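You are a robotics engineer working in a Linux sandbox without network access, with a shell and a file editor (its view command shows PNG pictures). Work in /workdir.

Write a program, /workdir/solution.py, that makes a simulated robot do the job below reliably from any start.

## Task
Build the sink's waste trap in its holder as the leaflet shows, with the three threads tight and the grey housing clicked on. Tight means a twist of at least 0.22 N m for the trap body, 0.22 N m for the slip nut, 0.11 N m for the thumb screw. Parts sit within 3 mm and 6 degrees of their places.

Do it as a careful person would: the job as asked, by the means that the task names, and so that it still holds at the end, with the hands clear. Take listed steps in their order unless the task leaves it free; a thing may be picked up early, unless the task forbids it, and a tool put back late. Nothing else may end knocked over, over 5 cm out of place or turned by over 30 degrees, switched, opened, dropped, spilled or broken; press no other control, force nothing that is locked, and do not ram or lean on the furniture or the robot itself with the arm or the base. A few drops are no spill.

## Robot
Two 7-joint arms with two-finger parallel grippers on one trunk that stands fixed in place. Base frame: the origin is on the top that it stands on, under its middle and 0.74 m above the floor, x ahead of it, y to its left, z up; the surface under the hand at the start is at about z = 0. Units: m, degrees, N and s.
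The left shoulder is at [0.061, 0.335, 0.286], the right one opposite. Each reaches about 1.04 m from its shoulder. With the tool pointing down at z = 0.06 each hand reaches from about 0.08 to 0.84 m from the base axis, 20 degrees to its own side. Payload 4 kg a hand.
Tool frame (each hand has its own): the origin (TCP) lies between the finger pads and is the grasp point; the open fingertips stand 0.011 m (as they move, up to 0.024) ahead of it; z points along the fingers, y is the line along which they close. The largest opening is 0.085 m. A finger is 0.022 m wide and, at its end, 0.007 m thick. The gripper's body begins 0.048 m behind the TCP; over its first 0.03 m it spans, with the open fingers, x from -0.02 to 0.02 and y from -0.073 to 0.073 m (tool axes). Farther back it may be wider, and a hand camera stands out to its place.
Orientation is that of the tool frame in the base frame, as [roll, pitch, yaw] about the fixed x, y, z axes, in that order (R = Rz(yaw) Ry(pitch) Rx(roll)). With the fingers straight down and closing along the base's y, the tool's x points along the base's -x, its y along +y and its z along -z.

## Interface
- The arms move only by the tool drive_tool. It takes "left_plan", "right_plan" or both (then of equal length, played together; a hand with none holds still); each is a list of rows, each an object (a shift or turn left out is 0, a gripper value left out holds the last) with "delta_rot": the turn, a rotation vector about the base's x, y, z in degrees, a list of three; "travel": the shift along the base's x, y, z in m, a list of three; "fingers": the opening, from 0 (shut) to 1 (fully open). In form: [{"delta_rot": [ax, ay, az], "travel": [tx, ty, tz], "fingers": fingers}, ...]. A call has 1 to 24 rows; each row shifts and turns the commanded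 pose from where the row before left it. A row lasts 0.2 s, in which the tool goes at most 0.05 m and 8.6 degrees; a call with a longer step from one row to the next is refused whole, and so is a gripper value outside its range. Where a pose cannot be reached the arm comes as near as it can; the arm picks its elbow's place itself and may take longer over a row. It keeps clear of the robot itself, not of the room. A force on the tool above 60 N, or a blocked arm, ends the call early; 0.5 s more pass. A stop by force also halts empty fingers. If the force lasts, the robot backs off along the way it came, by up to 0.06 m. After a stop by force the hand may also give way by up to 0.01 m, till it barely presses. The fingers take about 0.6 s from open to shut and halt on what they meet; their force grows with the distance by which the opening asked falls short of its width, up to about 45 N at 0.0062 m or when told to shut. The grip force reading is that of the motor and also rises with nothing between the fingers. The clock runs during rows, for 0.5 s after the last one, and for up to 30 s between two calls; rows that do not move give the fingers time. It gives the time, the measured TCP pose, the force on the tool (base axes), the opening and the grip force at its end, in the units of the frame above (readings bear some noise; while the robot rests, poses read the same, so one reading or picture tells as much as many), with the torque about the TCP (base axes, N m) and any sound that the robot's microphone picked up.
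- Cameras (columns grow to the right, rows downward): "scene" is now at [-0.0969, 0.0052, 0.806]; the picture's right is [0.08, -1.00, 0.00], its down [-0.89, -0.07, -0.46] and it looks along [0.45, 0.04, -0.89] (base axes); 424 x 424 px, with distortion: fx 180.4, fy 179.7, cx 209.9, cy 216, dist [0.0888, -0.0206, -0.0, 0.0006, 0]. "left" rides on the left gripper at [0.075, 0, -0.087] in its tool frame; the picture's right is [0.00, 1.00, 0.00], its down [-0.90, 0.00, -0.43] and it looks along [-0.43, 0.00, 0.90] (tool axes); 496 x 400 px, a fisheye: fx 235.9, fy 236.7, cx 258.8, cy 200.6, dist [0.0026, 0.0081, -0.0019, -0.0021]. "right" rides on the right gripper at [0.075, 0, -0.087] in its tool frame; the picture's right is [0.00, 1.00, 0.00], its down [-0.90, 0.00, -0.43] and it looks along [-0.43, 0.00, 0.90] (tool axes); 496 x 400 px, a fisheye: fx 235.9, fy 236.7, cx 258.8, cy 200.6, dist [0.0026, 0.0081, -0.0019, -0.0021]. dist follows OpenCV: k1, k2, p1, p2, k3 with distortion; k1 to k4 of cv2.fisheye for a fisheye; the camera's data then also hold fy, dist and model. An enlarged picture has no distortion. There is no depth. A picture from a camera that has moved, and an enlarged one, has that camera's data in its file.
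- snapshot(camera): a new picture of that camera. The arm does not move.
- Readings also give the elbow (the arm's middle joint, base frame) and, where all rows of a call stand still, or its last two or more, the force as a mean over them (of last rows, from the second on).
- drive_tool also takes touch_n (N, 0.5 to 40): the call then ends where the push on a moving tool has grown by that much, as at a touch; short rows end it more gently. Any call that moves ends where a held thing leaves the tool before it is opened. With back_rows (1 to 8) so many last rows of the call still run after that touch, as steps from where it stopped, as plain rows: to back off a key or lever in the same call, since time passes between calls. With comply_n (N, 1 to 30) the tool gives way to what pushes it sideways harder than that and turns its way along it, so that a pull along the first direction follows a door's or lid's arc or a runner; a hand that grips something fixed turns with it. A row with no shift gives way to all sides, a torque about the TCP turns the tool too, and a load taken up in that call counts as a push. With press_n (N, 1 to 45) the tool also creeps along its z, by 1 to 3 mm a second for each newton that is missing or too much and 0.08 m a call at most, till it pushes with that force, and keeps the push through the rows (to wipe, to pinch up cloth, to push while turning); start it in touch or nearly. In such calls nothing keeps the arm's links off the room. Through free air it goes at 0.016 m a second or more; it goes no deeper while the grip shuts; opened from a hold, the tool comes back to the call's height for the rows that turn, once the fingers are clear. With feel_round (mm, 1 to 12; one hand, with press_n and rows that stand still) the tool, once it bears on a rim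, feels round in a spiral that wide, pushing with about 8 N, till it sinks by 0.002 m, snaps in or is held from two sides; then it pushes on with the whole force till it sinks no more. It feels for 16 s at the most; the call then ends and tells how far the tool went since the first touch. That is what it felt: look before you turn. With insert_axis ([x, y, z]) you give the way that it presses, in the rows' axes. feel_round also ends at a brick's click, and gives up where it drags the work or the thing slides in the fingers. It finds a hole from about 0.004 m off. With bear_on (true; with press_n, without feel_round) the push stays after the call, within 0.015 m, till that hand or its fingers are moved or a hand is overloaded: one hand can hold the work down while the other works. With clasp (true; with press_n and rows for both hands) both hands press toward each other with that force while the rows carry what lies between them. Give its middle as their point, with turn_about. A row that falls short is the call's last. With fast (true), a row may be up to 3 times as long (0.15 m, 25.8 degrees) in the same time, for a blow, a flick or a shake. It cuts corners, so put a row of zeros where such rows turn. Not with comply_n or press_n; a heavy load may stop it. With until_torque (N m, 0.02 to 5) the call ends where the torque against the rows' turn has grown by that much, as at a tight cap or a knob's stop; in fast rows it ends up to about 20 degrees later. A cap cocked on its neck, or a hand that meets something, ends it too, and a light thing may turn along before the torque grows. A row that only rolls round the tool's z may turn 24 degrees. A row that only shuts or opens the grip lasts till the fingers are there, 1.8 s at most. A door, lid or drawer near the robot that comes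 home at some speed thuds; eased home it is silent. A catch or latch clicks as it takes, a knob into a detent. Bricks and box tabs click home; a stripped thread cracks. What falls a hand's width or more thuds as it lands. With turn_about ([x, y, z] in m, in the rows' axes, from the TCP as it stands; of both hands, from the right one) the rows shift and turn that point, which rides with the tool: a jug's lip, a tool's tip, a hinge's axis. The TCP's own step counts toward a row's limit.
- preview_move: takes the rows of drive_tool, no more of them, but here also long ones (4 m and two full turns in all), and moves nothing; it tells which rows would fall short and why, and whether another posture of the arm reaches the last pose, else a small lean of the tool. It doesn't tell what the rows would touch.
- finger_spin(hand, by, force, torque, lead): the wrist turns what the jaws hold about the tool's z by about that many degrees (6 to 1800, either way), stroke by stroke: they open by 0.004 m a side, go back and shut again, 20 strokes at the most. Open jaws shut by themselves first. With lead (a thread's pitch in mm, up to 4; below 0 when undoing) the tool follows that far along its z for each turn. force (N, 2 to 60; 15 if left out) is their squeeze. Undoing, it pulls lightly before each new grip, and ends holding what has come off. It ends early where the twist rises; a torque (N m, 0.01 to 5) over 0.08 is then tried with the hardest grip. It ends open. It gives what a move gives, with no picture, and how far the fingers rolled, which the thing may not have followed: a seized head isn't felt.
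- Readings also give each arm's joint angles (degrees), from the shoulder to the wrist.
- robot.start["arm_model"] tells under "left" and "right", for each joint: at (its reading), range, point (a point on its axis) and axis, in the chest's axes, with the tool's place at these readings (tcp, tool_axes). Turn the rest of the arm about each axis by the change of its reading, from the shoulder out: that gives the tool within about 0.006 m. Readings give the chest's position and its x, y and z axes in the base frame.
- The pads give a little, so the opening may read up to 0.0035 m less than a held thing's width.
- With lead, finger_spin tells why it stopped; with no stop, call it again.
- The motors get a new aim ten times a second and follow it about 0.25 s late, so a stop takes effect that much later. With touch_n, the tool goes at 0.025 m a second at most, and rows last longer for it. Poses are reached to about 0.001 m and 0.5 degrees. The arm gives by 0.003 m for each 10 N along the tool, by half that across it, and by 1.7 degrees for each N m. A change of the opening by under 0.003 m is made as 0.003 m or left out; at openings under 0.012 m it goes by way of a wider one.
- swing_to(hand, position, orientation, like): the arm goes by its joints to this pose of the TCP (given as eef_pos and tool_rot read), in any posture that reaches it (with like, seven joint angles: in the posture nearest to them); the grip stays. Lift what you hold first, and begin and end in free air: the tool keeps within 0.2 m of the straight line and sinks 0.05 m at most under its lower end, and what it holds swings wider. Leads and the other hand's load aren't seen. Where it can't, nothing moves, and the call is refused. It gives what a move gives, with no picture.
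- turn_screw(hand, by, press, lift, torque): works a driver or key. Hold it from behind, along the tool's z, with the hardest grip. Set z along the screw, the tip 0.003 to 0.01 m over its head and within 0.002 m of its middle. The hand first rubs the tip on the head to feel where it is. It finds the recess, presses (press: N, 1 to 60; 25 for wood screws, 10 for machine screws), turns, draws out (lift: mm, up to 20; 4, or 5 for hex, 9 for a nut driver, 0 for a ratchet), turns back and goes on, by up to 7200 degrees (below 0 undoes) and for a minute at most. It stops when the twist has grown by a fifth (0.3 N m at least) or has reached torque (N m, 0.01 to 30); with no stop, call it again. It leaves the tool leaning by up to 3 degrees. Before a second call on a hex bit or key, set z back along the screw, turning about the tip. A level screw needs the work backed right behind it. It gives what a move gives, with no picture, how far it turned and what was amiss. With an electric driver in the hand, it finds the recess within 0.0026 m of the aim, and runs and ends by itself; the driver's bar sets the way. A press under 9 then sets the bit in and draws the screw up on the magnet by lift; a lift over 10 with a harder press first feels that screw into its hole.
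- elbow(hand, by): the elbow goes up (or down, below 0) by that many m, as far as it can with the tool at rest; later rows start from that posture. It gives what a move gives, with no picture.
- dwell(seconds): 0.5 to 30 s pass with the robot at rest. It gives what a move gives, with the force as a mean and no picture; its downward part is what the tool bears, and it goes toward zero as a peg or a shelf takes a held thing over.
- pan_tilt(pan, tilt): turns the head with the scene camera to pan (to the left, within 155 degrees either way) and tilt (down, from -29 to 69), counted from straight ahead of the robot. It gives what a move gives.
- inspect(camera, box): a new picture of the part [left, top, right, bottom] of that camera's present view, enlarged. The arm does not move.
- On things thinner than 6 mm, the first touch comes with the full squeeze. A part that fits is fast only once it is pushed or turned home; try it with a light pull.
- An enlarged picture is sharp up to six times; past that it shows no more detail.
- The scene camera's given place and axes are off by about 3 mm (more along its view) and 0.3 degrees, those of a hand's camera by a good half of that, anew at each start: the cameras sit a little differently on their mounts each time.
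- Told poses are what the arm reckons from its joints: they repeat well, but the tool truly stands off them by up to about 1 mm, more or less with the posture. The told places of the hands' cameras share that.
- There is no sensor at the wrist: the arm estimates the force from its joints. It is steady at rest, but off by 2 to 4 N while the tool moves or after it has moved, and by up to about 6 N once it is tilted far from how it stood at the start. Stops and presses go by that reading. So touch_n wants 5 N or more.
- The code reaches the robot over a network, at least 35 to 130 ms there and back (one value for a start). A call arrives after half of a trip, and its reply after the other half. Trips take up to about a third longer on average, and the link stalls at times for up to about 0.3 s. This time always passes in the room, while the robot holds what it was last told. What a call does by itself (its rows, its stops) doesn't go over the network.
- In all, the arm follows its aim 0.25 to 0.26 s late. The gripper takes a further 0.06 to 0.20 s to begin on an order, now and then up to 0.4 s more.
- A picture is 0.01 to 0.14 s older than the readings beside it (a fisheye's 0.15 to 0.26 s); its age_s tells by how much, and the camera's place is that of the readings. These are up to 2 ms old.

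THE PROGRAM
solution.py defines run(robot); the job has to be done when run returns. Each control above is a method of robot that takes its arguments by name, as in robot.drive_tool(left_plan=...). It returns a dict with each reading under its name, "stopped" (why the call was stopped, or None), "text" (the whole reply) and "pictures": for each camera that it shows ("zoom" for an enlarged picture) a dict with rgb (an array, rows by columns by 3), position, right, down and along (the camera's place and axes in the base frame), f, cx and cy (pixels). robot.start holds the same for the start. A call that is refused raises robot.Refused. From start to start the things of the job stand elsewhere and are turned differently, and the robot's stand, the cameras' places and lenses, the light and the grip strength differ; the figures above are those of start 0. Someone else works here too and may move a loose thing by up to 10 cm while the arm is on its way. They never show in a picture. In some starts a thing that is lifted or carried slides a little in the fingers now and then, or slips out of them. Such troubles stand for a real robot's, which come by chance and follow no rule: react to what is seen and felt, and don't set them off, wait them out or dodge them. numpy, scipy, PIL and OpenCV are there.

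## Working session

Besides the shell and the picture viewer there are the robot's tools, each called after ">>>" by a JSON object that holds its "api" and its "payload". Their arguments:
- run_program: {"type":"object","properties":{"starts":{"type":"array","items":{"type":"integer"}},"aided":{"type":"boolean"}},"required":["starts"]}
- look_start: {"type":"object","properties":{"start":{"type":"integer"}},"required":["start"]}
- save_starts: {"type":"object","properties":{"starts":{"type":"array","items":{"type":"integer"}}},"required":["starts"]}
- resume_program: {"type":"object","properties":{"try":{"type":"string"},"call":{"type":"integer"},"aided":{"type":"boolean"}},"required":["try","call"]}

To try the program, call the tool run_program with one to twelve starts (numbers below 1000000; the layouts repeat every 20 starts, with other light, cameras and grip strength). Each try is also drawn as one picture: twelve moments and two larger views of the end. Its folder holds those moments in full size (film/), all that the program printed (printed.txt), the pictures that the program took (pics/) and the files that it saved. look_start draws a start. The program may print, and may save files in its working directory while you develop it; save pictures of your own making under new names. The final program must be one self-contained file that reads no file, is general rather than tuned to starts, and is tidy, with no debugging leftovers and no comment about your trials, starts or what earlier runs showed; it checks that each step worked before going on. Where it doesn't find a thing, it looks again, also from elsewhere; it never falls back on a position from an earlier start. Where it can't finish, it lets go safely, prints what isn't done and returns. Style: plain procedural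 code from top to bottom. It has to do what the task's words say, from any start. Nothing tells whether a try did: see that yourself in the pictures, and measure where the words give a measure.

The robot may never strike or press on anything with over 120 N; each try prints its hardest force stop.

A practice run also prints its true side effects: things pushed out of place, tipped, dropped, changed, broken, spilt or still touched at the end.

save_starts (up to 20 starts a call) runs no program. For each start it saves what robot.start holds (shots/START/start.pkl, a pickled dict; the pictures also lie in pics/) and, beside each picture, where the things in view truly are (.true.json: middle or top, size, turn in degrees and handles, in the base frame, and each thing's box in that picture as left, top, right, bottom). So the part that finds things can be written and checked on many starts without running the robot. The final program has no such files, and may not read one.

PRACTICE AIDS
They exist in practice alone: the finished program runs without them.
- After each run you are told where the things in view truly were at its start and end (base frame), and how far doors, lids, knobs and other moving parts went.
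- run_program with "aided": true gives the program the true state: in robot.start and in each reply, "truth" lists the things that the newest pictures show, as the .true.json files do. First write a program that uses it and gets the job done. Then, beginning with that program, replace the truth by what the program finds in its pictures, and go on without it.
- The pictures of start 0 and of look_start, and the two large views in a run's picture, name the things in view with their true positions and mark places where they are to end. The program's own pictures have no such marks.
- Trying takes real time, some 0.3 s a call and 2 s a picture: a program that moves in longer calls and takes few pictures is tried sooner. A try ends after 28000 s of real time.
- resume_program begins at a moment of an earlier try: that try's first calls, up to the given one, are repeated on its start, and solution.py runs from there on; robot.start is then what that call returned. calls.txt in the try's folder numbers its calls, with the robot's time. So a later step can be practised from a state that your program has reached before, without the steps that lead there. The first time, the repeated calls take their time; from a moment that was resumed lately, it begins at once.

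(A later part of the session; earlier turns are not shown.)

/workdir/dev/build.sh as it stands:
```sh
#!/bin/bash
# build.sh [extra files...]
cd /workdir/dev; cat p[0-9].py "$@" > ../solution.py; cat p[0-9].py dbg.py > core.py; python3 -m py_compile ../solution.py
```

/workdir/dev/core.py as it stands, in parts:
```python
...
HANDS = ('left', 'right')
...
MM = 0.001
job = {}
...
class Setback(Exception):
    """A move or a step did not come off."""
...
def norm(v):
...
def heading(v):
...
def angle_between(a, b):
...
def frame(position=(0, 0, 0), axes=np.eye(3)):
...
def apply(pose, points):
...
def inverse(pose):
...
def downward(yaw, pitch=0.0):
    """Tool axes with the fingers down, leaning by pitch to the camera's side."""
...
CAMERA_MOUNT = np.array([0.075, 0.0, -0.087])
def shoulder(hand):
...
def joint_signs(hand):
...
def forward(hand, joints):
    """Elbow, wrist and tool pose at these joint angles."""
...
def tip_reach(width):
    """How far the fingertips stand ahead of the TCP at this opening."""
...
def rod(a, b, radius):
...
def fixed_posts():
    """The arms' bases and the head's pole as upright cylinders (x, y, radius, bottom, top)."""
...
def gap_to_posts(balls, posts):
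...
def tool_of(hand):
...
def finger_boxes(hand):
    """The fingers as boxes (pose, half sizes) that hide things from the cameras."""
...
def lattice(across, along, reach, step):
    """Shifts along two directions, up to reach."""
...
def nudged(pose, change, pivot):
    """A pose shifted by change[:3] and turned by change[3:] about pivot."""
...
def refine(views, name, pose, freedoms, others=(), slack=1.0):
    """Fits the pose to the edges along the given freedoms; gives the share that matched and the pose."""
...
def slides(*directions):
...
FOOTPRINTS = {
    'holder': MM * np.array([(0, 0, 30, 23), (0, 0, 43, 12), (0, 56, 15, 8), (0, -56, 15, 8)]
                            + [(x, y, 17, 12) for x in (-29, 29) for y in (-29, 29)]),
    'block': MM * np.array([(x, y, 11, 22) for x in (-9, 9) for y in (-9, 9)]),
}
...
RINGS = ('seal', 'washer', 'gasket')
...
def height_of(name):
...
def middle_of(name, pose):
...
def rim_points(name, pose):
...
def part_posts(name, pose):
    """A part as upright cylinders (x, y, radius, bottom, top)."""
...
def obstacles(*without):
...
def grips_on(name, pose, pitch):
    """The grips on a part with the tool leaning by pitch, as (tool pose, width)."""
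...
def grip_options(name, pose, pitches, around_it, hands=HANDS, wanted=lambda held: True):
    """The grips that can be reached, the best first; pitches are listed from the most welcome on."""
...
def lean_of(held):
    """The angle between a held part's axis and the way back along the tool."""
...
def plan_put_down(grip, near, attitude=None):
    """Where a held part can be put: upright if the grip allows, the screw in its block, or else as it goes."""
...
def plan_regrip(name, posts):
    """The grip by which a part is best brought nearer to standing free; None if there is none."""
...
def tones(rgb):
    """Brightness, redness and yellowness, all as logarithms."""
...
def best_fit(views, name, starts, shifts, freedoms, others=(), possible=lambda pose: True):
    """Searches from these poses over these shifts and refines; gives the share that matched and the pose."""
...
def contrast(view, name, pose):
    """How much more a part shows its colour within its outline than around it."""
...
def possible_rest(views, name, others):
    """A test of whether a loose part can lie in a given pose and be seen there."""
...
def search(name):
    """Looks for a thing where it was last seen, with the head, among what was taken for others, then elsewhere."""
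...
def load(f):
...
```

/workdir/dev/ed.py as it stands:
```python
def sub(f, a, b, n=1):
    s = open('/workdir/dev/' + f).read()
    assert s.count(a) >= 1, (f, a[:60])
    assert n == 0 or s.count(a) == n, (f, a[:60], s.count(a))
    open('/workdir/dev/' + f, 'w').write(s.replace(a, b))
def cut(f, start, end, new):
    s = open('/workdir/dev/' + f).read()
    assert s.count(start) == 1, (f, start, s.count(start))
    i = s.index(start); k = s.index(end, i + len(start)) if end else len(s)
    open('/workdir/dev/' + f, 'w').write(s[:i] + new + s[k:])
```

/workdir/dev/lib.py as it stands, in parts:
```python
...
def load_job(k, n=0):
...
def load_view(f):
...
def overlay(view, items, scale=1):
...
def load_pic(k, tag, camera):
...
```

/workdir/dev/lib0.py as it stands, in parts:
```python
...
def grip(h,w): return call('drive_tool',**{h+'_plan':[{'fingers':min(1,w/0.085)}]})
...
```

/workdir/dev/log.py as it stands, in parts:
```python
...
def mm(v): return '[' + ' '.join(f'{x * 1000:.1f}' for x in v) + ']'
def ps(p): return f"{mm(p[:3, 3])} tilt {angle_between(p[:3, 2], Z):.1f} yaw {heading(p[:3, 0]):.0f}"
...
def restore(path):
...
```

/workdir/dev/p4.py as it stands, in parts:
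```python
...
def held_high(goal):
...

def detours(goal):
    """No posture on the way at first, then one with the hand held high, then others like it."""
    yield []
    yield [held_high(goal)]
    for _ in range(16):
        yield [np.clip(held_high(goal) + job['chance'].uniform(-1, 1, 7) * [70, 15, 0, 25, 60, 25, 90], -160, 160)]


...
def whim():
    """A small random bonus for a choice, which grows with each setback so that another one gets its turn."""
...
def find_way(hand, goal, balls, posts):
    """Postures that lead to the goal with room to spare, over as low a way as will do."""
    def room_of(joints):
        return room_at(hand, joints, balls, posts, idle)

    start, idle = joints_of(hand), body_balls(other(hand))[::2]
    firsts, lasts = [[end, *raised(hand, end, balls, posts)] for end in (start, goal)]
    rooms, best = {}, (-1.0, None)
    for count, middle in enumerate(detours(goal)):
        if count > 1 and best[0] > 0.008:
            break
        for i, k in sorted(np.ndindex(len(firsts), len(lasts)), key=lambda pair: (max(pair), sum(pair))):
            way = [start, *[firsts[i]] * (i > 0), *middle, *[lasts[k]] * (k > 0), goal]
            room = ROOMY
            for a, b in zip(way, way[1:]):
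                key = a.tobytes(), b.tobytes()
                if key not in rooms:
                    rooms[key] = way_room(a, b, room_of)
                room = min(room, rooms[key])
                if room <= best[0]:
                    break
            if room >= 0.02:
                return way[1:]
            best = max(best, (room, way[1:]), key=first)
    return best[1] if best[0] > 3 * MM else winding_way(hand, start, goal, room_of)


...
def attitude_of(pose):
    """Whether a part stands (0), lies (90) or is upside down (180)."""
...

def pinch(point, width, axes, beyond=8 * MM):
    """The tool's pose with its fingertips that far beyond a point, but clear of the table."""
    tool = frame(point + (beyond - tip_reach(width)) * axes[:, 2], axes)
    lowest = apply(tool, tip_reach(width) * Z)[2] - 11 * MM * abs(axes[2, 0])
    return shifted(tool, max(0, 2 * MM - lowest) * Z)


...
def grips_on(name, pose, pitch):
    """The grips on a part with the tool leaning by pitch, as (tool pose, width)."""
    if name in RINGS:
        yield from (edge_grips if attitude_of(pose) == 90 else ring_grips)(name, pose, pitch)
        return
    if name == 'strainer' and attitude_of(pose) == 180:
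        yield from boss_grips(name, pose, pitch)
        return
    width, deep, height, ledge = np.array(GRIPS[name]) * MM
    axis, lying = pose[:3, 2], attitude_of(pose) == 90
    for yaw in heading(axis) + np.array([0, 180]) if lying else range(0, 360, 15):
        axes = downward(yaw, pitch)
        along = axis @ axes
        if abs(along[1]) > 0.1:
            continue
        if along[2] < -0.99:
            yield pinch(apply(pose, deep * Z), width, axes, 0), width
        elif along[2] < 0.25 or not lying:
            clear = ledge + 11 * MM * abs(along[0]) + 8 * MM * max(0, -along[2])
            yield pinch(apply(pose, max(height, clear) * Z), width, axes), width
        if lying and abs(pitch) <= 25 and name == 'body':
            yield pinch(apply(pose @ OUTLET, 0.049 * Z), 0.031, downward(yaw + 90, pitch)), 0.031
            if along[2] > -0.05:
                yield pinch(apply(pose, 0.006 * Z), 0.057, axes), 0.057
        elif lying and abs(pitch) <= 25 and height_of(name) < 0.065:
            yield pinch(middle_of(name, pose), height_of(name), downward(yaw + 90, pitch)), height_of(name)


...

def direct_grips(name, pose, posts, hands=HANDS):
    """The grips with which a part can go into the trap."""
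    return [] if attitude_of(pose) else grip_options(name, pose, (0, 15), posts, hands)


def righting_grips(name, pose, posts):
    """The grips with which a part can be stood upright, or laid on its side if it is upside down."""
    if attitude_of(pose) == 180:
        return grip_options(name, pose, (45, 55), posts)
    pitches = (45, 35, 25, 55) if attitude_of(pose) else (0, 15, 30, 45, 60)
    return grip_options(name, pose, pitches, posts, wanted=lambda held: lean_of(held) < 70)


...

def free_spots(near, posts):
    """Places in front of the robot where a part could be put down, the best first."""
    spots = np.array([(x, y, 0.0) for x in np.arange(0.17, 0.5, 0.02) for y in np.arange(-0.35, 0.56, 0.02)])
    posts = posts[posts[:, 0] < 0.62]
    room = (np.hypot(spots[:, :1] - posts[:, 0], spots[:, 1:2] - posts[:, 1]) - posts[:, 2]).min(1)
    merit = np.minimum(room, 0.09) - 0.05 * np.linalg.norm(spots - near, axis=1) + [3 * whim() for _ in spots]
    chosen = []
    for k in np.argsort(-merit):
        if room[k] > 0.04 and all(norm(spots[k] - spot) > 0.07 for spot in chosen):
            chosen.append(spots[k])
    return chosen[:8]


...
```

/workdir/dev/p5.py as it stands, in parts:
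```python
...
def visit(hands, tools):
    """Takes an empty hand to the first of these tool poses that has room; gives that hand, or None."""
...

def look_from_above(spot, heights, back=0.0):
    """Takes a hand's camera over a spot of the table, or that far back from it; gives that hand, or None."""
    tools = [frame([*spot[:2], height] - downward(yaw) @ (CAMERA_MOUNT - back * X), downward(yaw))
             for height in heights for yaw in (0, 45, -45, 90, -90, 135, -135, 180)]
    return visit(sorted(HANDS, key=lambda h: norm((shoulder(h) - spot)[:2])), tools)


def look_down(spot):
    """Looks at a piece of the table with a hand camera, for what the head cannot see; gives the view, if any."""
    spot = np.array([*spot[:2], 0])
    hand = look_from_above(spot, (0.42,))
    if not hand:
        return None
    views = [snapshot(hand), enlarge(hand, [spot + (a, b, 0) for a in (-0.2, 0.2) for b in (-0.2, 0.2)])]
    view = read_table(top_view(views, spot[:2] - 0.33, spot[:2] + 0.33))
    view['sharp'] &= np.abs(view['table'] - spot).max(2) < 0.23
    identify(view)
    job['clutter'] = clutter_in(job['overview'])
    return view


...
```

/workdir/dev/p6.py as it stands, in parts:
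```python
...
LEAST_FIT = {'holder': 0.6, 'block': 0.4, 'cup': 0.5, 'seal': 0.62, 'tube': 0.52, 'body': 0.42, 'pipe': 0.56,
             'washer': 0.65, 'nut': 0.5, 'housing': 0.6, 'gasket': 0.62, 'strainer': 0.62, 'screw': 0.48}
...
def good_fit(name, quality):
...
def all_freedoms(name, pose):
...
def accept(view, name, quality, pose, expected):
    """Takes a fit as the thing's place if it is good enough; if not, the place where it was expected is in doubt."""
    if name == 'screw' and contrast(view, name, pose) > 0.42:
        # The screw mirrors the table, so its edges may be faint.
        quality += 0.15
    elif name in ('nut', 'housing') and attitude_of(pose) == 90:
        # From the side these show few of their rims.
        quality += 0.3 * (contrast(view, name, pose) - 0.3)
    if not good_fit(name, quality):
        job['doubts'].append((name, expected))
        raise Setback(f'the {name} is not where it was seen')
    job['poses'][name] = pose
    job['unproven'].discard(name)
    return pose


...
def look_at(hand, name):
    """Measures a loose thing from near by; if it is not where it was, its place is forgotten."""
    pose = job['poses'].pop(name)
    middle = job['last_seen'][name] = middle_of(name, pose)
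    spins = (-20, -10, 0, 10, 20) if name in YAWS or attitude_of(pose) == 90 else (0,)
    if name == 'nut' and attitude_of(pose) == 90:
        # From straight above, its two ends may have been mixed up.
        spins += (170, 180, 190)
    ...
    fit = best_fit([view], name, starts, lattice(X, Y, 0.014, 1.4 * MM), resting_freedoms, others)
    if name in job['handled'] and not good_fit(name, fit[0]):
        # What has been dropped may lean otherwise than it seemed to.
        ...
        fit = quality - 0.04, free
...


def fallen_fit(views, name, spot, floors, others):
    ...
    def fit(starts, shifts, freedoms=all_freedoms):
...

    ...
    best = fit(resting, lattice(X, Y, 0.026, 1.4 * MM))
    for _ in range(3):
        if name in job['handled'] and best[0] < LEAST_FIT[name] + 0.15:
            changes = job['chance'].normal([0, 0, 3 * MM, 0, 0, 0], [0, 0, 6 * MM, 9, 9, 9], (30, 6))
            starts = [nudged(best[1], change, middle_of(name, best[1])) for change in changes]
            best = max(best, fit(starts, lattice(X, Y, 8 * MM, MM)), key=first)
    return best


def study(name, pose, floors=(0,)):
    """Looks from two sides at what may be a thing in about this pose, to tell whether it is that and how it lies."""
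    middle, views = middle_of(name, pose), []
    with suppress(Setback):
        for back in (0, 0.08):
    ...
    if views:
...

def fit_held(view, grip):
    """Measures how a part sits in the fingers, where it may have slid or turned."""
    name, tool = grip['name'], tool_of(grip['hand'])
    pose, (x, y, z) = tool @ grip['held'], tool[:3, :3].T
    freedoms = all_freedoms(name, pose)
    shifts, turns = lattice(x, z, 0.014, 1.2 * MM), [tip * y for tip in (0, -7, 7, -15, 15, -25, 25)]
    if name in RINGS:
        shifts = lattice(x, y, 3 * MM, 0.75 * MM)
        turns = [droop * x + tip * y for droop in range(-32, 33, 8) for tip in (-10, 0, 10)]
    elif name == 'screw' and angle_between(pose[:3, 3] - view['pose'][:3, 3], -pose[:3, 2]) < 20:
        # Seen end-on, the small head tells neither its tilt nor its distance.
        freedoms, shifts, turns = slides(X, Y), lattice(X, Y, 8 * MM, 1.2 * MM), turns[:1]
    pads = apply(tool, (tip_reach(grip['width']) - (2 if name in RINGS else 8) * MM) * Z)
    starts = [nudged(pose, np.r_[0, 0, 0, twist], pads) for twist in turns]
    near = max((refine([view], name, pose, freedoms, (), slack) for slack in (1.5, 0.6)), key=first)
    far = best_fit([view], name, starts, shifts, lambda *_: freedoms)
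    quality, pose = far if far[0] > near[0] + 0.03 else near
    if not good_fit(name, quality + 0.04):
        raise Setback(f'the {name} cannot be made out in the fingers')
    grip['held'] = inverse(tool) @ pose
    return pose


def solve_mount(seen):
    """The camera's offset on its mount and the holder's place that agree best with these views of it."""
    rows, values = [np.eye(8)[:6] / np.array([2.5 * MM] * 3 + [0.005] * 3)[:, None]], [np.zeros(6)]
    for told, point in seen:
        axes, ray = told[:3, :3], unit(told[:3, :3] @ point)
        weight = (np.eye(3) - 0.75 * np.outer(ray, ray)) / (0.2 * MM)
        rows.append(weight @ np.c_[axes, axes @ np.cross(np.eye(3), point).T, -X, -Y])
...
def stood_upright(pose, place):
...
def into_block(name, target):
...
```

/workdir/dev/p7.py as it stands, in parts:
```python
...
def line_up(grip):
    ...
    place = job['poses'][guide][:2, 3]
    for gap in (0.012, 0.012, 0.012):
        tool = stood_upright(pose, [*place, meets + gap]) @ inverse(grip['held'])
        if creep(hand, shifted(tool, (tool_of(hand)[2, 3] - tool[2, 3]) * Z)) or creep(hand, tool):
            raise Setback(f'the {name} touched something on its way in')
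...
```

>>> {"api": "resume_program", "payload": {"try": "083_start507", "call": 576, "aided": true}}

```text
start 507: the program ran to its end; ended at 1319 s after 2 calls; force stops 0; side effects: trap screw is still touched; picture: runs/085_start507/film.png
truly, at the start (base frame, m): trap cup middle [0.244, 0.009, 0.031], turned 47.0 degrees; cup seal middle [0.29, 0.271, 0.011], turned -101.0 degrees; dip tube middle [0.475, 0.157, 0.03], turned 108.0 degrees; inlet pipe middle [0.229, 0.097, 0.048], turned 114.0 degrees; pipe washer middle [0.373, 0.254, 0.012], turned -101.0 degrees; waste gasket middle [0.457, 0.237, 0.011], turned -101.0 degrees; waste strainer middle [0.158, 0.426, 0.006], turned 103.0 degrees; trap body middle [0.415, -0.035, 0.025], turned 66.0 degrees; slip nut middle [0.383, 0.392, 0.012], turned -174.0 degrees; waste housing middle [0.178, 0.294, 0.023], turned 179.0 degrees; thumb screw middle [0.2, 0.152, 0.01], turned 7.0 degrees; trap leaflet middle [0.622, 0.21, 0.133], turned -90.0 degrees; seal rest middle [0.373, 0.254, 0.005], turned -101.0 degrees; screw block middle [0.288, 0.465, 0.011], turned -90.0 degrees; soap grate middle [0.378, -0.155, 0.007], turned -86.0 degrees; short flask middle [0.438, -0.235, 0.04], turned -90.0 degrees
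truly, at the end (base frame, m): trap cup middle [0.348, 0.15, 0.043], turned 27.0 degrees; inlet pipe middle [0.348, 0.15, 0.145], turned 113.0 degrees; waste strainer middle [0.349, 0.151, 0.219], turned 103.0 degrees; trap body middle [0.346, 0.133, 0.102], turned -96.0 degrees; slip nut middle [0.348, 0.15, 0.141], turned -176.0 degrees; waste housing middle [0.348, 0.15, 0.198], turned 179.0 degrees; thumb screw middle [0.283, 0.471, 0.042], turned -87.0 degrees; screw block middle [0.288, 0.465, 0.011], turned -90.0 degrees; seal rest middle [0.372, 0.253, 0.005], turned -102.0 degrees; long pump tube middle [0.408, -0.764, 0.07], turned -90.0 degrees; short pump tube middle [0.408, -0.816, 0.085], turned -90.0 degrees; pump block middle [0.408, -0.79, 0.047], turned -90.0 degrees; tall flask middle [0.438, -0.635, 0.055], turned -90.0 degrees; trap leaflet middle [0.622, 0.21, 0.133], turned -90.0 degrees; stone stand middle [0.323, -0.432, 0.011], turned -90.0 degrees; bristle head middle [0.443, -0.535, 0.023], turned -90.0 degrees
[0.157, -0.6935, 0.3088] [-179.9, -0.1, -75.2] 0.0385 0.1
{'name': 'thumb screw', 'centre': [0.283, 0.471, 0.042], 'size': [0.02, 0.02, 0.041], 'yaw': -87.0, 'tilt': 18, 'foot_top_z': [0.018, 0.066]}
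{'name': 'screw block', 'centre': [0.288, 0.465, 0.011], 'size': [0.036, 0.036, 0.022], 'yaw': -90.0, 'tilt': 0, 'foot_top_z': [0.0, 0.022]}
```

```bash
cd /workdir/dev; cat > y3.py <<'EOF'
from lib import *
def view_angle(held): return angle_between(held[:3, 3] + 0.03*held[:3,2] - CAMERA_MOUNT, -held[:3, 2])
seen=set()
for f in sorted(glob.glob('/workdir/runs/07[1-4]*_start*/job_*_screw.pkl')):
    d=f.split('/')[3]
    if d in seen: continue
    seen.add(d)
    restore(f)
    if 'screw' not in job['poses'] or 'block' not in job['poses']: print(d,'no screw'); continue
    pose=job['poses']['screw']; posts=obstacles('screw'); t0=time.time()
    out=[]
    for label,pitches,w in (('side',(45,35,25,55),lambda h: lean_of(h)<70 and view_angle(h)>45),('top25',(25,),lambda h: lean_of(h)<70 and view_angle(h)<45),('end',(45,35),lambda h: lean_of(h)<70 and view_angle(h)<45)):
        gs=grip_options('screw',pose,pitches,posts,wanted=w)
        best=max([(min(g['room'],plan_put_down(g,pose[:3,3])[0]),g) for g in gs[:4]],key=first,default=(-1,None))
        out.append(f"{label} {best[0]*1000:5.1f}"+(f" ({best[1]['hand'][0]} lean {lean_of(best[1]['held']):.0f} va {view_angle(best[1]['held']):.0f})" if best[1] else ' '*18))
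    g=plan_regrip('screw',posts)
    print(d[4:], ' | '.join(out), '| now', g and f"{g['room']*1000:.1f} lean {lean_of(g['held']):.0f} va {view_angle(g['held']):.0f}", f'{time.time()-t0:.0f}s')
EOF
python3 y3.py
```

```text
start201 side  19.6 (l lean 45 va 79) | top25  20.8 (l lean 65 va 29) | end  19.7 (l lean 45 va 11) | now 19.7 lean 45 va 11 0s
start203 side  18.6 (l lean 45 va 79) | top25  20.1 (l lean 65 va 29) | end  20.8 (l lean 55 va 20) | now 18.6 lean 45 va 79 0s
start205 side  -3.7 (r lean 65 va 99) | top25   9.1 (r lean 65 va 29) | end -1000.0                   | now 9.1 lean 65 va 29 1s
start207 side  15.6 (r lean 55 va 89) | top25  20.8 (r lean 65 va 29) | end  16.7 (r lean 55 va 20) | now 16.7 lean 55 va 20 0s
start209 side -1000.0                   | top25 -1000.0                   | end -1000.0                   | now 24.4 lean 90 va 94 1s
start211 side -1000.0                   | top25 -1000.0                   | end -1000.0                   | now 25.0 lean 90 va 94 0s
start213 side  21.2 (r lean 45 va 79) | top25  14.8 (r lean 65 va 29) | end  19.7 (r lean 45 va 11) | now 19.7 lean 45 va 11 0s
start215 side  -3.7 (l lean 65 va 99) | top25 -1000.0                   | end -1000.0                   | now 25.0 lean 90 va 94 1s
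start217 side  20.8 (l lean 45 va 79) | top25  20.8 (l lean 65 va 29) | end  19.7 (l lean 45 va 11) | now 20.8 lean 45 va 79 0s
start219 side  16.9 (r lean 45 va 79) | top25  17.6 (l lean 65 va 29) | end   5.8 (r lean 55 va 20) | now 16.9 lean 45 va 79 1s
start222 side  16.5 (r lean 55 va 89) | top25  14.7 (r lean 65 va 29) | end  16.5 (r lean 55 va 20) | now 16.5 lean 55 va 89 1s
start228 side -1000.0                   | top25 -1000.0                   | end -1000.0                   | now 11.1 lean 90 va 94 0s
start305 side -1000.0                   | top25 -1000.0                   | end -1000.0                   | now None 0s
start310 side  10.2 (l lean 55 va 89) | top25  20.0 (l lean 65 va 29) | end  12.2 (l lean 55 va 20) | now 20.0 lean 65 va 29 1s
start311 side -1000.0                   | top25 -1000.0                   | end -1000.0                   | now 22.9 lean 90 va 94 0s
start313 side  21.3 (r lean 45 va 79) | top25  14.4 (r lean 65 va 29) | end  19.7 (r lean 45 va 11) | now 19.7 lean 45 va 11 0s
start314 side -1000.0                   | top25 -1000.0                   | end -1000.0                   | now 23.3 lean 90 va 94 2s
start315 side   7.9 (l lean 55 va 89) | top25 -1000.0                   | end -1000.0                   | now 7.9 lean 55 va 89 1s
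start316 side  -3.7 (l lean 65 va 99) | top25 -1000.0                   | end -1000.0                   | now 22.5 lean 90 va 52 1s
start317 side  20.8 (l lean 45 va 79) | top25  20.8 (l lean 65 va 29) | end  19.7 (l lean 45 va 11) | now 20.8 lean 45 va 79 0s
start318 side -1000.0                   | top25 -1000.0                   | end -1000.0                   | now None 0s
start319 side  20.8 (r lean 45 va 79) | top25  20.8 (l lean 65 va 29) | end  19.7 (r lean 45 va 11) | now 20.8 lean 45 va 79 0s
start325 side  -3.7 (r lean 65 va 99) | top25   6.9 (r lean 65 va 29) | end -1000.0                   | now 6.9 lean 65 va 29 1s
```

```bash
cd /workdir/dev; grep -h 'fit1 screw' ../runs/06*/log.txt ../runs/07*/log.txt | sed 's/  */ /g' | awk '{z=$8; sub(/\]/,"",z); if (z>5.5 && z<6.5) print $5}' | sort | tr '\n' ' '; echo; echo lying; grep -h 'fit1 screw' ../runs/06*/log.txt ../runs/07*/log.txt | sed 's/  */ /g' | awk '{if ($10>60) print $5}' | sort | tr '\n' ' '; echo; echo trap;  grep -h 'fit1 screw' ../runs/06*/log.txt ../runs/07*/log.txt | sed 's/  */ /g' | awk '{z=$8; sub(/\]/,"",z); if (z>150) print $5}' | sort | tr '\n' ' '
cat > y4.py <<'EOF'
from lib import *
load_job('074_start310', 2000)
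job['mount']={c:np.eye(4) for c in (*HANDS,'scene')}
ims=[]
for tag in ('629','633'):
    v=load_pic('083_start507',tag,'left')
    t=tones(v['rgb']).reshape(-1,3); v['tones']=tones(cv2.GaussianBlur(v['rgb'],(0,0),1.0))-np.median(t[(t[:,1]>0.03)&(t[:,2]>0.12)],0)
    block=frame([0.288,0.465,0]); pose=frame([0.288,0.465,0.006])
    q,p=best_fit([v],'screw',[pose],lattice(X,Y,0.014,1.4*MM),resting_freedoms,[('block',block)])
    print(tag,q,ps(p),contrast(v,'screw',p))
    ims.append(overlay(v,[('screw',p,[('block',block)],())]))
cv2.imwrite('/tmp/a.png',np.hstack(ims))
EOF
python3 y4.py
```

```text
q=0.14 q=0.58 q=0.63 q=0.64 q=0.65 q=0.66 q=0.66 q=0.67 q=0.67 q=0.68 q=0.68 q=0.69 q=0.69 q=0.69 q=0.69 q=0.70 q=0.70 q=0.71 q=0.71 q=0.71 q=0.71 q=0.71 q=0.71 q=0.71 q=0.71 q=0.72 q=0.72 q=0.72 q=0.72 q=0.73 q=0.73 q=0.73 q=0.73 q=0.73 q=0.73 q=0.74 q=0.74 q=0.74 q=0.74 q=0.74 q=0.75 q=0.75 q=0.75 q=0.75 q=0.76 q=0.76 q=0.76 q=0.76 q=0.76 q=0.76 q=0.76 q=0.77 q=0.77 q=0.78 q=0.78 q=0.78 q=0.78 q=0.78 q=0.78 q=0.78 q=0.79 q=0.79 q=0.79 q=0.79 q=0.79 q=0.79 q=0.79 q=0.80 q=0.80 q=0.80 q=0.80 q=0.82 q=0.82 q=0.82 q=0.83 q=0.83 q=0.83 q=0.84 q=0.84 q=0.84 q=0.85 
lying
q=0.12 q=0.14 q=0.22 q=0.25 q=0.29 q=0.44 q=0.49 q=0.53 q=0.53 q=0.54 q=0.55 q=0.57 q=0.57 q=0.58 q=0.59 q=0.59 q=0.61 q=0.61 q=0.63 q=0.63 q=0.63 q=0.64 q=0.64 q=0.64 q=0.64 q=0.65 q=0.65 q=0.65 q=0.65 q=0.65 q=0.66 q=0.66 q=0.67 q=0.67 q=0.67 q=0.67 q=0.68 q=0.68 q=0.68 q=0.69 q=0.69 q=0.69 q=0.70 q=0.70 q=0.70 q=0.70 q=0.70 q=0.70 q=0.70 q=0.72 q=0.72 q=0.73 q=0.73 q=0.74 q=0.76 q=0.76 q=0.76 q=0.76 q=0.77 q=0.77 q=0.78 q=0.80 
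trap
q=0.14 q=0.49 q=0.58 q=0.63 q=0.64 q=0.64 q=0.65 q=0.66 q=0.66 q=0.67 q=0.67 q=0.67 q=0.68 q=0.68 q=0.69 q=0.69 q=0.69 q=0.69 q=0.70 q=0.70 q=0.70 q=0.70 q=0.70 q=0.71 q=0.71 q=0.71 q=0.71 q=0.71 q=0.71 q=0.71 q=0.71 q=0.71 q=0.72 q=0.72 q=0.72 q=0.72 q=0.72 q=0.72 q=0.73 q=0.73 q=0.73 q=0.73 q=0.73 q=0.73 q=0.73 q=0.73 q=0.74 q=0.74 q=0.74 q=0.74 q=0.74 q=0.74 q=0.74 q=0.74 q=0.75 q=0.75 q=0.75 q=0.75 q=0.75 q=0.76 q=0.76 q=0.76 q=0.76 q=0.76 q=0.76 q=0.76 q=0.76 q=0.76 q=0.76 q=0.76 q=0.76 q=0.76 q=0.77 q=0.77 q=0.77 q=0.77 q=0.78 q=0.78 q=0.78 q=0.78 q=0.78 q=0.78 q=0.78 q=0.78 q=0.78 q=0.78 q=0.78 q=0.79 q=0.79 q=0.79 q=0.79 q=0.79 q=0.79 q=0.79 q=0.79 q=0.79 q=0.79 q=0.79 q=0.79 q=0.79 q=0.79 q=0.79 q=0.79 q=0.79 q=0.80 q=0.80 q=0.80 q=0.80 q=0.80 q=0.80 q=0.80 q=0.80 q=0.80 q=0.80 q=0.80 q=0.80 q=0.80 q=0.81 q=0.81 q=0.81 q=0.81 q=0.81 q=0.81 q=0.81 q=0.81 q=0.82 q=0.82 q=0.82 q=0.82 q=0.82 q=0.82 q=0.82 q=0.82 q=0.82 q=0.82 q=0.82 q=0.82 q=0.82 q=0.82 q=0.82 q=0.82 q=0.82 q=0.83 q=0.83 q=0.83 q=0.83 q=0.83 q=0.83 q=0.83 q=0.83 q=0.83 q=0.83 q=0.83 q=0.83 q=0.84 q=0.84 q=0.84 q=0.84 q=0.84 q=0.84 q=0.84 q=0.84 q=0.84 q=0.84 q=0.84 q=0.84 q=0.84 q=0.84 q=0.84 q=0.84 q=0.84 q=0.84 q=0.84 q=0.84 q=0.84 q=0.85 q=0.85 q=0.85 q=0.85 q=0.85 q=0.85 q=0.85 q=0.85 q=0.85 q=0.86 q=0.86 q=0.87 629 0.32068110031080455 [280.9 472.9 6.0] tilt 0.0 yaw 0 0.43197665
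633 0.4033088045778766 [288.3 464.1 6.0] tilt 0.0 yaw 0 0.22506572
```

```bash
cd /workdir/dev; cat > y5.py <<'EOF'
import glob,re,numpy as np,pickle
tot=0;far=0;rows=[]
for f in sorted(glob.glob('/workdir/runs/07[1-4]*_start*/log.txt')):
    d=f[:-8]; js=sorted(glob.glob(d+'/job_*.pkl'))
    if not js: continue
    H=pickle.load(open(js[0],'rb'))[2]['poses']['holder'][:3,3]*1000
    held=None;path=[]
    for l in open(f):
        m=re.search(r'> pick_up (\w+) (\w+)',l)
        if m: pend=m.groups(); held=None; path=[]; sq=0
        if '> let_go' in l and path:
            p=np.array(path); tot+=1
            ymin=(p[:,1]-H[1]).min(); zmax=p[:,2].max(); ln=np.linalg.norm(np.diff(p,axis=0),axis=1).sum()
            rows.append((d[-12:],pend,ymin,min(p[0,1],p[-1,1])-H[1],zmax,ln,p[:,0].min())); path=[]; held=None
        m=re.search(r'\. (drive_|swing_) ([lr]) (.*)-> \[([-\d. ]+)\]',l)
        if m and 'pend' in dir() and m[2]==pend[1][0]:
            if 'f=' in m[3]:
                sq+=1
                if sq==2: held=True
            if held: path.append([float(x) for x in m[4].split()])
print(tot)
import collections
R=[r for r in rows if r[2]<-240 and r[2]<r[3]-40]
print('detour over right',len(R))
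for r in R: print(r[0],r[1],*[round(x) for x in r[2:]])
print('behind',[(r[0],r[1],round(r[6])) for r in rows if r[6]<-20])
print('len',np.percentile([r[5] for r in rows],[50,75,90,99]),'zmax',np.percentile([r[4] for r in rows],[50,75,90,99]))
EOF
python3 y5.py
```

```text
340
detour over right 5
071_start205 ('screw', 'right') -430 133 461 2073 105
071_start207 ('screw', 'right') -480 0 460 1976 159
071_start211 ('screw', 'right') -280 282 460 1742 169
074_start305 ('screw', 'right') -430 132 461 2068 104
074_start325 ('screw', 'right') -431 132 460 2074 105
behind []
len [ 383.43610535  477.40607753  540.92674649 2032.42603822] zmax [242.3   290.9   300.5   460.361]
```

```bash
cd /workdir/dev; mkdir -p bak/c15; cp p[0-9].py bak/c15/; cat > /tmp/e.py <<'EOF'
import sys; sys.path.insert(0,'/workdir/dev')
from ed import *
# 1 no end-on screw grips
sub('p4.py', '''def direct_grips(name, pose, posts, hands=HANDS):''', '''def end_on(name, held):
    """Whether the hand's camera looks along a held screw, whose small head then tells neither tilt nor distance."""
    return name == 'screw' and angle_between(held[:3, 3] - CAMERA_MOUNT, -held[:3, 2]) < 20


def direct_grips(name, pose, posts, hands=HANDS):''')
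sub('p4.py', '''wanted=lambda held: lean_of(held) < 70)''', '''wanted=lambda held: lean_of(held) < 70 and not end_on(name, held))''')
# 3 wide search
cut('p6.py', 'def fit_held(view, grip):', 'def solve_mount', '''def fit_held(view, grip):
    """Measures how a part sits in the fingers, where it may have slid or turned."""
    def best_of(turns, freedoms):
        starts = [nudged(pose, np.r_[0, 0, 0, twist], pads) for twist in turns]
        return best_fit([view], name, starts, shifts, lambda *_: freedoms)

    name, tool = grip['name'], tool_of(grip['hand'])
    pose, (x, y, z) = tool @ grip['held'], tool[:3, :3].T
    pads = apply(tool, (tip_reach(grip['width']) - (2 if name in RINGS else 8) * MM) * Z)
    freedoms = all_freedoms(name, pose)
    shifts, turns = lattice(x, z, 0.014, 1.2 * MM), [tip * y for tip in (0, -7, 7, -15, 15, -25, 25)]
    if name in RINGS:
        shifts = lattice(x, y, 3 * MM, 0.75 * MM)
        turns = [droop * x + tip * y for droop in range(-32, 33, 8) for tip in (-10, 0, 10)]
    elif end_on(name, grip['held']):
        freedoms, shifts, turns = slides(X, Y), lattice(X, Y, 8 * MM, 1.2 * MM), turns[:1]
    near = max((refine([view], name, pose, freedoms, (), slack) for slack in (1.5, 0.6)), key=first)
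    far = best_of(turns, freedoms)
    best = far if far[0] > near[0] + 0.03 else near
    if best[0] < LEAST_FIT[name] + 0.08:
        swung = best_of([tip * y for tip in range(-110, 111, 10)], all_freedoms(name, pose))
        best = swung if swung[0] > max(best[0] + 0.1, LEAST_FIT[name]) else best
    if not good_fit(name, best[0] + 0.04):
        raise Setback(f'the {name} cannot be made out in the fingers')
    grip['held'] = inverse(tool) @ best[1]
    return best[1]


''')
# 2 standing screw
sub('p6.py', '''    if name == 'screw' and contrast(view, name, pose) > 0.42:
        # The screw mirrors the table, so its edges may be faint.
        quality += 0.15
''', '''    if name == 'screw' and attitude_of(pose) == 0:
        # In its block the screw is plain to see.
        quality -= 0.06
    elif name == 'screw' and contrast(view, name, pose) > 0.42:
        # A lying screw mirrors the table, so its edges may be faint.
        quality += 0.15
''')
# 4 guard
sub('p7.py', '''    for gap in (0.012, 0.012, 0.012):
        tool = stood_upright(pose, [*place, meets + gap]) @ inverse(grip['held'])
''', '''    for _ in range(3):
        if lean_of(grip['held']) > 40:
            raise Setback(f'the {name} has turned in the fingers')
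        tool = stood_upright(pose, [*place, meets + 0.012]) @ inverse(grip['held'])
''')
# 5 sight
cut('p5.py', 'def look_from_above(', 'def look_down(', '''def past_the_trap(eye, spot):
    """Whether the trap leaves the view of a spot free."""
    posts = np.vstack([fixed_posts(), *[part_posts(name, job['poses'][name]) for name in job['built']]])
    return gap_to_posts(rod(spot + 0.25 * (eye - spot), eye, 0.012), posts) > 0


def look_from_above(spot, heights, back=0.0):
    """Takes a hand's camera over a spot of the table, or that far back from it; gives that hand, or None."""
    tools = [frame([*spot[:2], height] - downward(yaw) @ (CAMERA_MOUNT - back * X), downward(yaw))
             for height in heights for yaw in (0, 45, -45, 90, -90, 135, -135, 180)]
    tools = [tool for tool in tools if not back or past_the_trap(apply(tool, CAMERA_MOUNT), spot)]
    return visit(sorted(HANDS, key=lambda h: norm((shoulder(h) - spot)[:2])), tools)


''')
sub('p6.py', '''def study(name, pose, floors=(0,)):
    """Looks from two sides at what may be a thing in about this pose, to tell whether it is that and how it lies."""
    middle, views = middle_of(name, pose), []
''', '''def floors_near(spot):
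    """The heights of the table and of the flat tops near a spot."""
    tops = [(0.022, 'block', 0.03), (0.012, 'holder', 0.06)]
    near = [top for top, name, reach in tops
            if name in job['poses'] and norm((job['poses'][name][:3, 3] - spot)[:2]) < reach]
    return [0, *near]


def study(name, pose, floors=()):
    """Looks from two sides at what may be a thing in about this pose, to tell whether it is that and how it lies."""
    middle, views = middle_of(name, pose), []
    floors = list(floors) or ([0] if name in FOOTPRINTS else floors_near(middle))
''')
# floor-aware pinch
sub('p4.py', '''def pinch(point, width, axes, beyond=8 * MM):
    """The tool's pose with its fingertips that far beyond a point, but clear of the table."""''', '''def pinch(point, width, axes, beyond=8 * MM, floor=0.0):
    """The tool's pose with its fingertips that far beyond a point, but clear of the floor under it."""''')
sub('p4.py', '''max(0, 2 * MM - lowest) * Z)''', '''max(0, floor + 2 * MM - lowest) * Z)''')
sub('p4.py', '''    axis, lying = pose[:3, 2], attitude_of(pose) == 90
''', '''    axis, lying, lowest = pose[:3, 2], attitude_of(pose) == 90, rim_points(name, pose)[:, 2].min()
    floor = lowest + 2 * MM if lying and lowest > 6 * MM else 0.0
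''')
sub('p4.py', '''yield pinch(apply(pose, max(height, clear) * Z), width, axes), width''', '''yield pinch(apply(pose, max(height, clear) * Z), width, axes, floor=floor), width''')
sub('p4.py', '''            yield pinch(middle_of(name, pose), height_of(name), downward(yaw + 90, pitch)), height_of(name)''', '''            yield pinch(middle_of(name, pose), height_of(name), downward(yaw + 90, pitch), floor=floor), height_of(name)''')
# 6 spots
cut('p4.py', 'def free_spots(', '    chosen = []', '''def free_spots(near, posts):
    """Places in front of the robot where a part could be put down, the best first: roomy, and far from bystanders."""
    def room_to(things):
        things = things[things[:, 0] < 0.62]
        return (np.hypot(spots[:, :1] - things[:, 0], spots[:, 1:2] - things[:, 1]) - things[:, 2]).min(1, initial=1)

    spots = np.array([(x, y, 0.0) for x in np.arange(0.17, 0.5, 0.02) for y in np.arange(-0.35, 0.56, 0.02)])
    room = room_to(posts)
    merit = np.minimum(room, 0.09) + 0.3 * np.minimum(room_to(job['bystanders']), 0.18)
    merit += [3 * whim() - 0.05 * norm(spot - near) for spot in spots]
''')
# 7 detour
sub('p4.py', '''def detours(goal):
    """No posture on the way at first, then one with the hand held high, then others like it."""
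    yield []
''', '''def detours(hand, goal):
    """No posture on the way at first, then one with the hand held high, then others like it."""
    yield []
    if hand in job['load']:
        facing = heading(forward(hand, goal)[2][:3, 3] - shoulder(hand)) * joint_signs(hand)[0]
        yield [np.r_[facing, held_high(goal)[1:]]]
''')
sub('p4.py', 'enumerate(detours(goal))', 'enumerate(detours(hand, goal))')
EOF
python3 /tmp/e.py; ./build.sh log.py; awk 'length>120' p[0-9].py
cat > y6.py <<'EOF'
from lib import *
new_spots=free_spots
exec(re.search(r'def free_spots.*?return chosen\[:8\]', open('/workdir/dev/bak/c15/p4.py').read(), re.S)[0]); old_spots=free_spots
seen=set()
for f in sorted(glob.glob('/workdir/runs/07[1-4]*_start*/job_*_body.pkl')):
    d=f.split('/')[3]; lay=int(d.split('start')[1])%20
    if lay in seen: continue
    seen.add(lay); restore(f)
    if 'body' not in job['poses'] or not attitude_of(job['poses']['body']): print(d,'standing'); continue
    out=[]
    for free_spots in (old_spots,new_spots):
        t0=time.time(); pose=job['poses']['body']
        g=plan_regrip('body',obstacles('body'))
        if not g: out.append('none'); continue
        room,target,_=plan_put_down(g,pose[:3,3]); B=job['bystanders']; B=B[B[:,0]<0.62]; m=middle_of('body',target)
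        out.append(f"{g['hand'][0]} lean {lean_of(g['held']):3.0f} room {room*1000:4.1f} at {mm(m[:2])} by {1000*(np.hypot(*(B[:,:2]-m[:2]).T)-B[:,2]).min():.0f} {time.time()-t0:.0f}s")
    print(d[4:],mm(pose[:2,3]),' | '.join(out))
EOF
python3 y6.py
```

```text
start201 [393.5 9.4] l lean  65 room 25.0 at [410.0 -10.0] by 109 0s | l lean  65 room 25.0 at [410.0 -10.0] by 109 0s
start203 [393.3 -213.0] l lean  45 room 20.8 at [230.0 -170.0] by 182 0s | l lean  45 room 20.8 at [230.0 -170.0] by 182 0s
start205 [301.6 -60.6] r lean  90 room 22.4 at [210.0 -50.0] by 147 2s | r lean  90 room 22.4 at [210.0 -50.0] by 147 2s
start207 [370.9 -31.5] r lean  45 room 23.1 at [170.0 10.0] by 189 0s | r lean  45 room 23.1 at [170.0 10.0] by 189 0s
start209 [463.4 -89.0] r lean  91 room 20.4 at [390.0 -210.0] by 126 8s | r lean  91 room 20.4 at [390.0 -210.0] by 126 8s
071_start211 standing
start213 [523.4 9.6] l lean  65 room 21.7 at [190.0 190.0] by 191 0s | l lean  65 room 21.7 at [190.0 190.0] by 191 0s
start215 [222.3 -176.7] r lean  55 room 25.0 at [230.0 -170.0] by 182 0s | r lean  55 room 25.0 at [230.0 -170.0] by 182 0s
start217 [417.8 -305.2] r lean  55 room 20.8 at [250.0 -270.0] by 178 0s | r lean  55 room 20.8 at [250.0 -270.0] by 178 0s
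start219 [363.5 -407.3] l lean  45 room 24.0 at [250.0 -270.0] by 182 0s | l lean  45 room 24.0 at [250.0 -270.0] by 182 0s
start222 [337.0 -232.4] r lean  65 room 25.0 at [210.0 350.0] by 262 1s | r lean  65 room 25.0 at [210.0 350.0] by 262 1s
start228 [475.6 -192.5] r lean  90 room 25.0 at [190.0 90.0] by 331 9s | r lean  90 room 25.0 at [190.0 90.0] by 331 8s
start310 [319.2 -219.1] r lean  65 room 25.0 at [190.0 -270.0] by 114 1s | r lean  65 room 25.0 at [190.0 -270.0] by 114 1s
start312 [318.0 -44.4] r lean  90 room 25.0 at [170.0 30.0] by 152 2s | r lean  90 room 25.0 at [170.0 30.0] by 152 2s
start314 [376.9 -185.6] r lean  90 room 25.0 at [270.0 150.0] by 243 13s | r lean  90 room 25.0 at [270.0 150.0] by 243 14s
start316 [456.9 -345.0] l lean  65 room 25.0 at [490.0 -350.0] by 114 0s | l lean  65 room 25.0 at [490.0 -350.0] by 114 0s
start318 [361.7 -5.1] l lean  54 room 25.0 at [390.0 490.0] by 191 1s | l lean  54 room 25.0 at [390.0 490.0] by 191 1s
```

```bash
cd /workdir/dev; sed -i 's/^from lib import \*/from lib import *\nimport lib/; s/    for free_spots in (old_spots,new_spots):/    for lib.free_spots in (old_spots,):/' y6.py; python3 y6.py
```

```text
start201 [393.5 9.4] l lean  65 room 25.0 at [410.0 -10.0] by 109 0s
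start203 [393.3 -213.0] l lean  45 room 25.0 at [310.0 -210.0] by 129 0s
start205 [301.6 -60.6] l lean  90 room 25.0 at [310.0 -70.0] by 109 3s
start207 [370.9 -31.5] r lean  45 room 25.0 at [370.0 -30.0] by 102 0s
start209 [463.4 -89.0] r lean  91 room 25.0 at [430.0 -190.0] by 99 2s
071_start211 standing
start213 [523.4 9.6] l lean  65 room 20.9 at [370.0 -230.0] by 107 0s
start215 [222.3 -176.7] r lean  55 room 25.0 at [230.0 -170.0] by 182 0s
start217 [417.8 -305.2] r lean  55 room 20.8 at [410.0 -310.0] by 116 0s
start219 [363.5 -407.3] l lean  45 room 25.0 at [290.0 -350.0] by 98 0s
start222 [337.0 -232.4] r lean  65 room 20.8 at [270.0 -190.0] by 158 1s
start228 [475.6 -192.5] l lean  90 room 25.0 at [370.0 -330.0] by 102 5s
start310 [319.2 -219.1] r lean  65 room 20.2 at [230.0 -270.0] by 89 1s
start312 [318.0 -44.4] l lean  90 room 25.0 at [410.0 -50.0] by 101 0s
start314 [376.9 -185.6] r lean  90 room 22.7 at [370.0 -210.0] by 122 1s
start316 [456.9 -345.0] l lean  65 room 25.0 at [310.0 -350.0] by 92 0s
start318 [361.7 -5.1] l lean  54 room 25.0 at [390.0 390.0] by 96 1s
```

```bash
cd /workdir/dev; cat > y4.py <<'EOF'
from lib import *
import lib
load_job('074_start310', 2000)
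job['mount']={c:np.eye(4) for c in (*HANDS,'scene')}
ims=[]
def prep(tag):
    v=load_pic('083_start507',tag,'left')
    t=tones(v['rgb']).reshape(-1,3); v['tones']=tones(cv2.GaussianBlur(v['rgb'],(0,0),1.0))-np.median(t[(t[:,1]>0.03)&(t[:,2]>0.12)],0); return v
for tag in ('629','633'):
    v=prep(tag)
    block=frame([0.288,0.465,0]); pose=frame([0.288,0.465,0.006]); o=[('block',block)]
    q,p=best_fit([v],'screw',[pose],lattice(X,Y,0.008,1.4*MM),all_freedoms,o,possible_rest([v],'screw',o))
    print(tag,'free',q,ps(p))
    ims.append(overlay(v,[('screw',p,[('block',block)],())]))
for tag in ('644','663'):
    v=prep(tag); tool=v['told']@inverse(job['lens']['left']['on_tool'])
    job['now']['left_eef_pos']=tool[:3,3]; job['now']['left_tool_rot']=Rotation.from_matrix(tool[:3,:3]).as_euler('xyz',degrees=True); job['now']['left_gripper_width']=0.019
    v['boxes']=finger_boxes('left')
    for pitch in (0,15,-15):
        t,w=list(grips_on('screw',frame([0,0,0.006]),pitch))[0]
        g={'name':'screw','hand':'left','width':w,'held':inverse(t)@frame([0,0,0.006])}
        t0=time.time()
        try: p=fit_held(v,g); print(tag,pitch,'lean',lean_of(g['held']),refine([v],'screw',p,slides(Z),(),0.5)[0],time.time()-t0)
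        except Setback as e: print(tag,pitch,e); p=tool@g['held']
    ims.append(overlay(v,[('screw',p,[],())]))
cv2.imwrite('/tmp/a.png',np.hstack([cv2.resize(i,(400,400)) for i in ims]))
EOF
python3 y4.py
```

```text
629 free 0.5623724261333863 [279.6 476.0 10.2] tilt 19.0 yaw 1
633 free 0.5972313495771119 [275.9 472.4 14.9] tilt 25.6 yaw 3
644 0 lean 35.71811560931053 0.7427173536371051 0.4031355381011963
644 15 lean 13.96096978108276 0.6754289521718272 0.3364899158477783
644 -15 lean 75.90620263557223 0.8591585423966475 0.684605598449707
663 0 lean 25.3729924797592 0.5870338900858896 0.41527366638183594
663 15 lean 31.756918665037578 0.6276950335178618 0.3611724376678467
663 -15 lean 75.6845822504988 0.8624160859306784 0.6721944808959961
```

View /tmp/a.png

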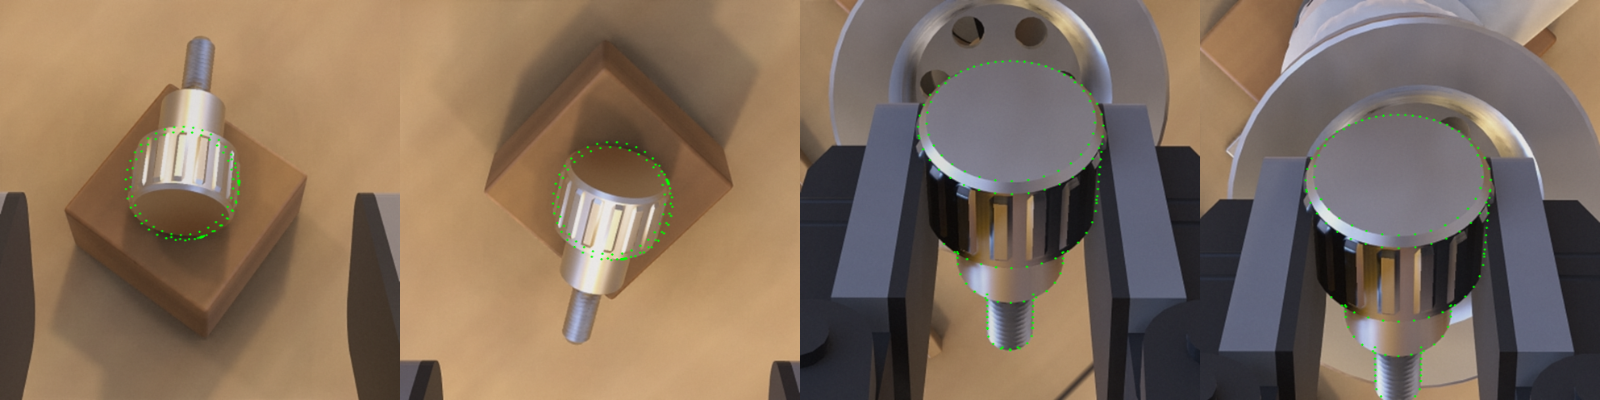

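```bash
cd /workdir/dev; cat > y7.py <<'EOF'
from lib import *
import collections
res=collections.defaultdict(list)
load_job('074_start310', 2000)
fs=sorted(glob.glob('/workdir/runs/07[124]*_start*/v*_held_*.pkl'))
fs=[f for k,f in enumerate(fs) if 'screw' in f or k%3==0]
print(len(fs))
for f in fs:
    v=load_view(f); name,pose,_=v['items'][0]; tool=v['tool']; x,y,z=tool[:3,:3].T
    pads=apply(tool,(tip_reach(v['width'])-(2 if name in RINGS else 8)*MM)*Z)
    fr=all_freedoms(name,pose)
    q0=max(refine([v],name,pose,fr,(),s)[0] for s in (1.5,0.6))
    starts=[nudged(pose,np.r_[0,0,0,t*y],pads) for t in range(-110,111,10) if abs(t)>25]
    job['load']={'left':{'name':name}}
    q,p=best_fit([v],name,starts,lattice(x,z,0.014,1.2*MM) if name not in RINGS else lattice(x,y,3*MM,0.75*MM),lambda *_:fr)
    a=angle_between(p[:3,2],pose[:3,2])
    res[name].append((q-q0 if a>8 else -1))
    if a>8 and q>q0-0.02: print(f[14:],f'{q0:.2f} -> {q:.2f} angle {a:.0f} endon',end_on(name,inverse(tool)@p))
for n,r in res.items(): print(n,len(r),np.round(max(r),2))
EOF
timeout 550 python3 y7.py
```

```text
254
074_start310/v0531_held_screw.pkl 0.76 -> 0.77 angle 77 endon False
074_start316/v0680_held_screw.pkl 0.74 -> 0.75 angle 31 endon True
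074_start317/v0252_held_tube.pkl 0.71 -> 0.72 angle 45 endon False
074_start319/v0539_held_screw.pkl 0.77 -> 0.79 angle 78 endon False
cup 15 -0.11
seal 18 -0.07
body 29 -0.06
pipe 18 -0.19
washer 21 -0.09
housing 18 -0.32
gasket 15 -0.14
screw 76 0.02
nut 14 -0.31
strainer 14 -0.31
tube 16 0.01
```

```bash
cd /workdir/dev; cat > /tmp/e.py <<'EOF'
import sys; sys.path.insert(0,'/workdir/dev')
from ed import *
cut('p6.py', '''    far = best_of(turns, freedoms)
''', 'def solve_mount', '''    far = best_of(turns, freedoms)
    swung = best_of([tip * y for tip in range(-110, 111, 10)], all_freedoms(name, pose))
    quality, pose = far if far[0] > near[0] + 0.03 else near
    if swung[0] > max(quality + 0.08, LEAST_FIT[name]):
        quality, pose = swung
    if not good_fit(name, quality + 0.04):
        raise Setback(f'the {name} cannot be made out in the fingers')
    grip['held'] = inverse(tool) @ pose
    return pose


''')
sub('p6.py', '''    if name in job['handled'] and not good_fit(name, fit[0]):''', '''    if name in job['handled'] and not good_fit(name, fit[0]) and not into_block(name, pose):''')
sub('p6.py', '''    if name == 'screw' and attitude_of(pose) == 0:
        # In its''', '''    if into_block(name, pose):
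        # In its''')
EOF
python3 /tmp/e.py; ./build.sh log.py; awk 'length>120' p[0-9].py; python3 y4.py | tail -6; cat until.txt inject.txt
```

```text
644 0 lean 75.91065290692738 0.8632265990720018 1.119842290878296
644 15 lean 75.88798418163775 0.8581585911687255 0.9569106101989746
644 -15 lean 75.90620263557223 0.8591585423966475 0.5834732055664062
663 0 lean 75.66495489365482 0.8629651601244984 1.1460206508636475
663 15 lean 75.68799906320528 0.8632642971710919 0.9539618492126465
663 -15 lean 75.6845822504988 0.8624160859306784 0.5635144710540771
none
1
```

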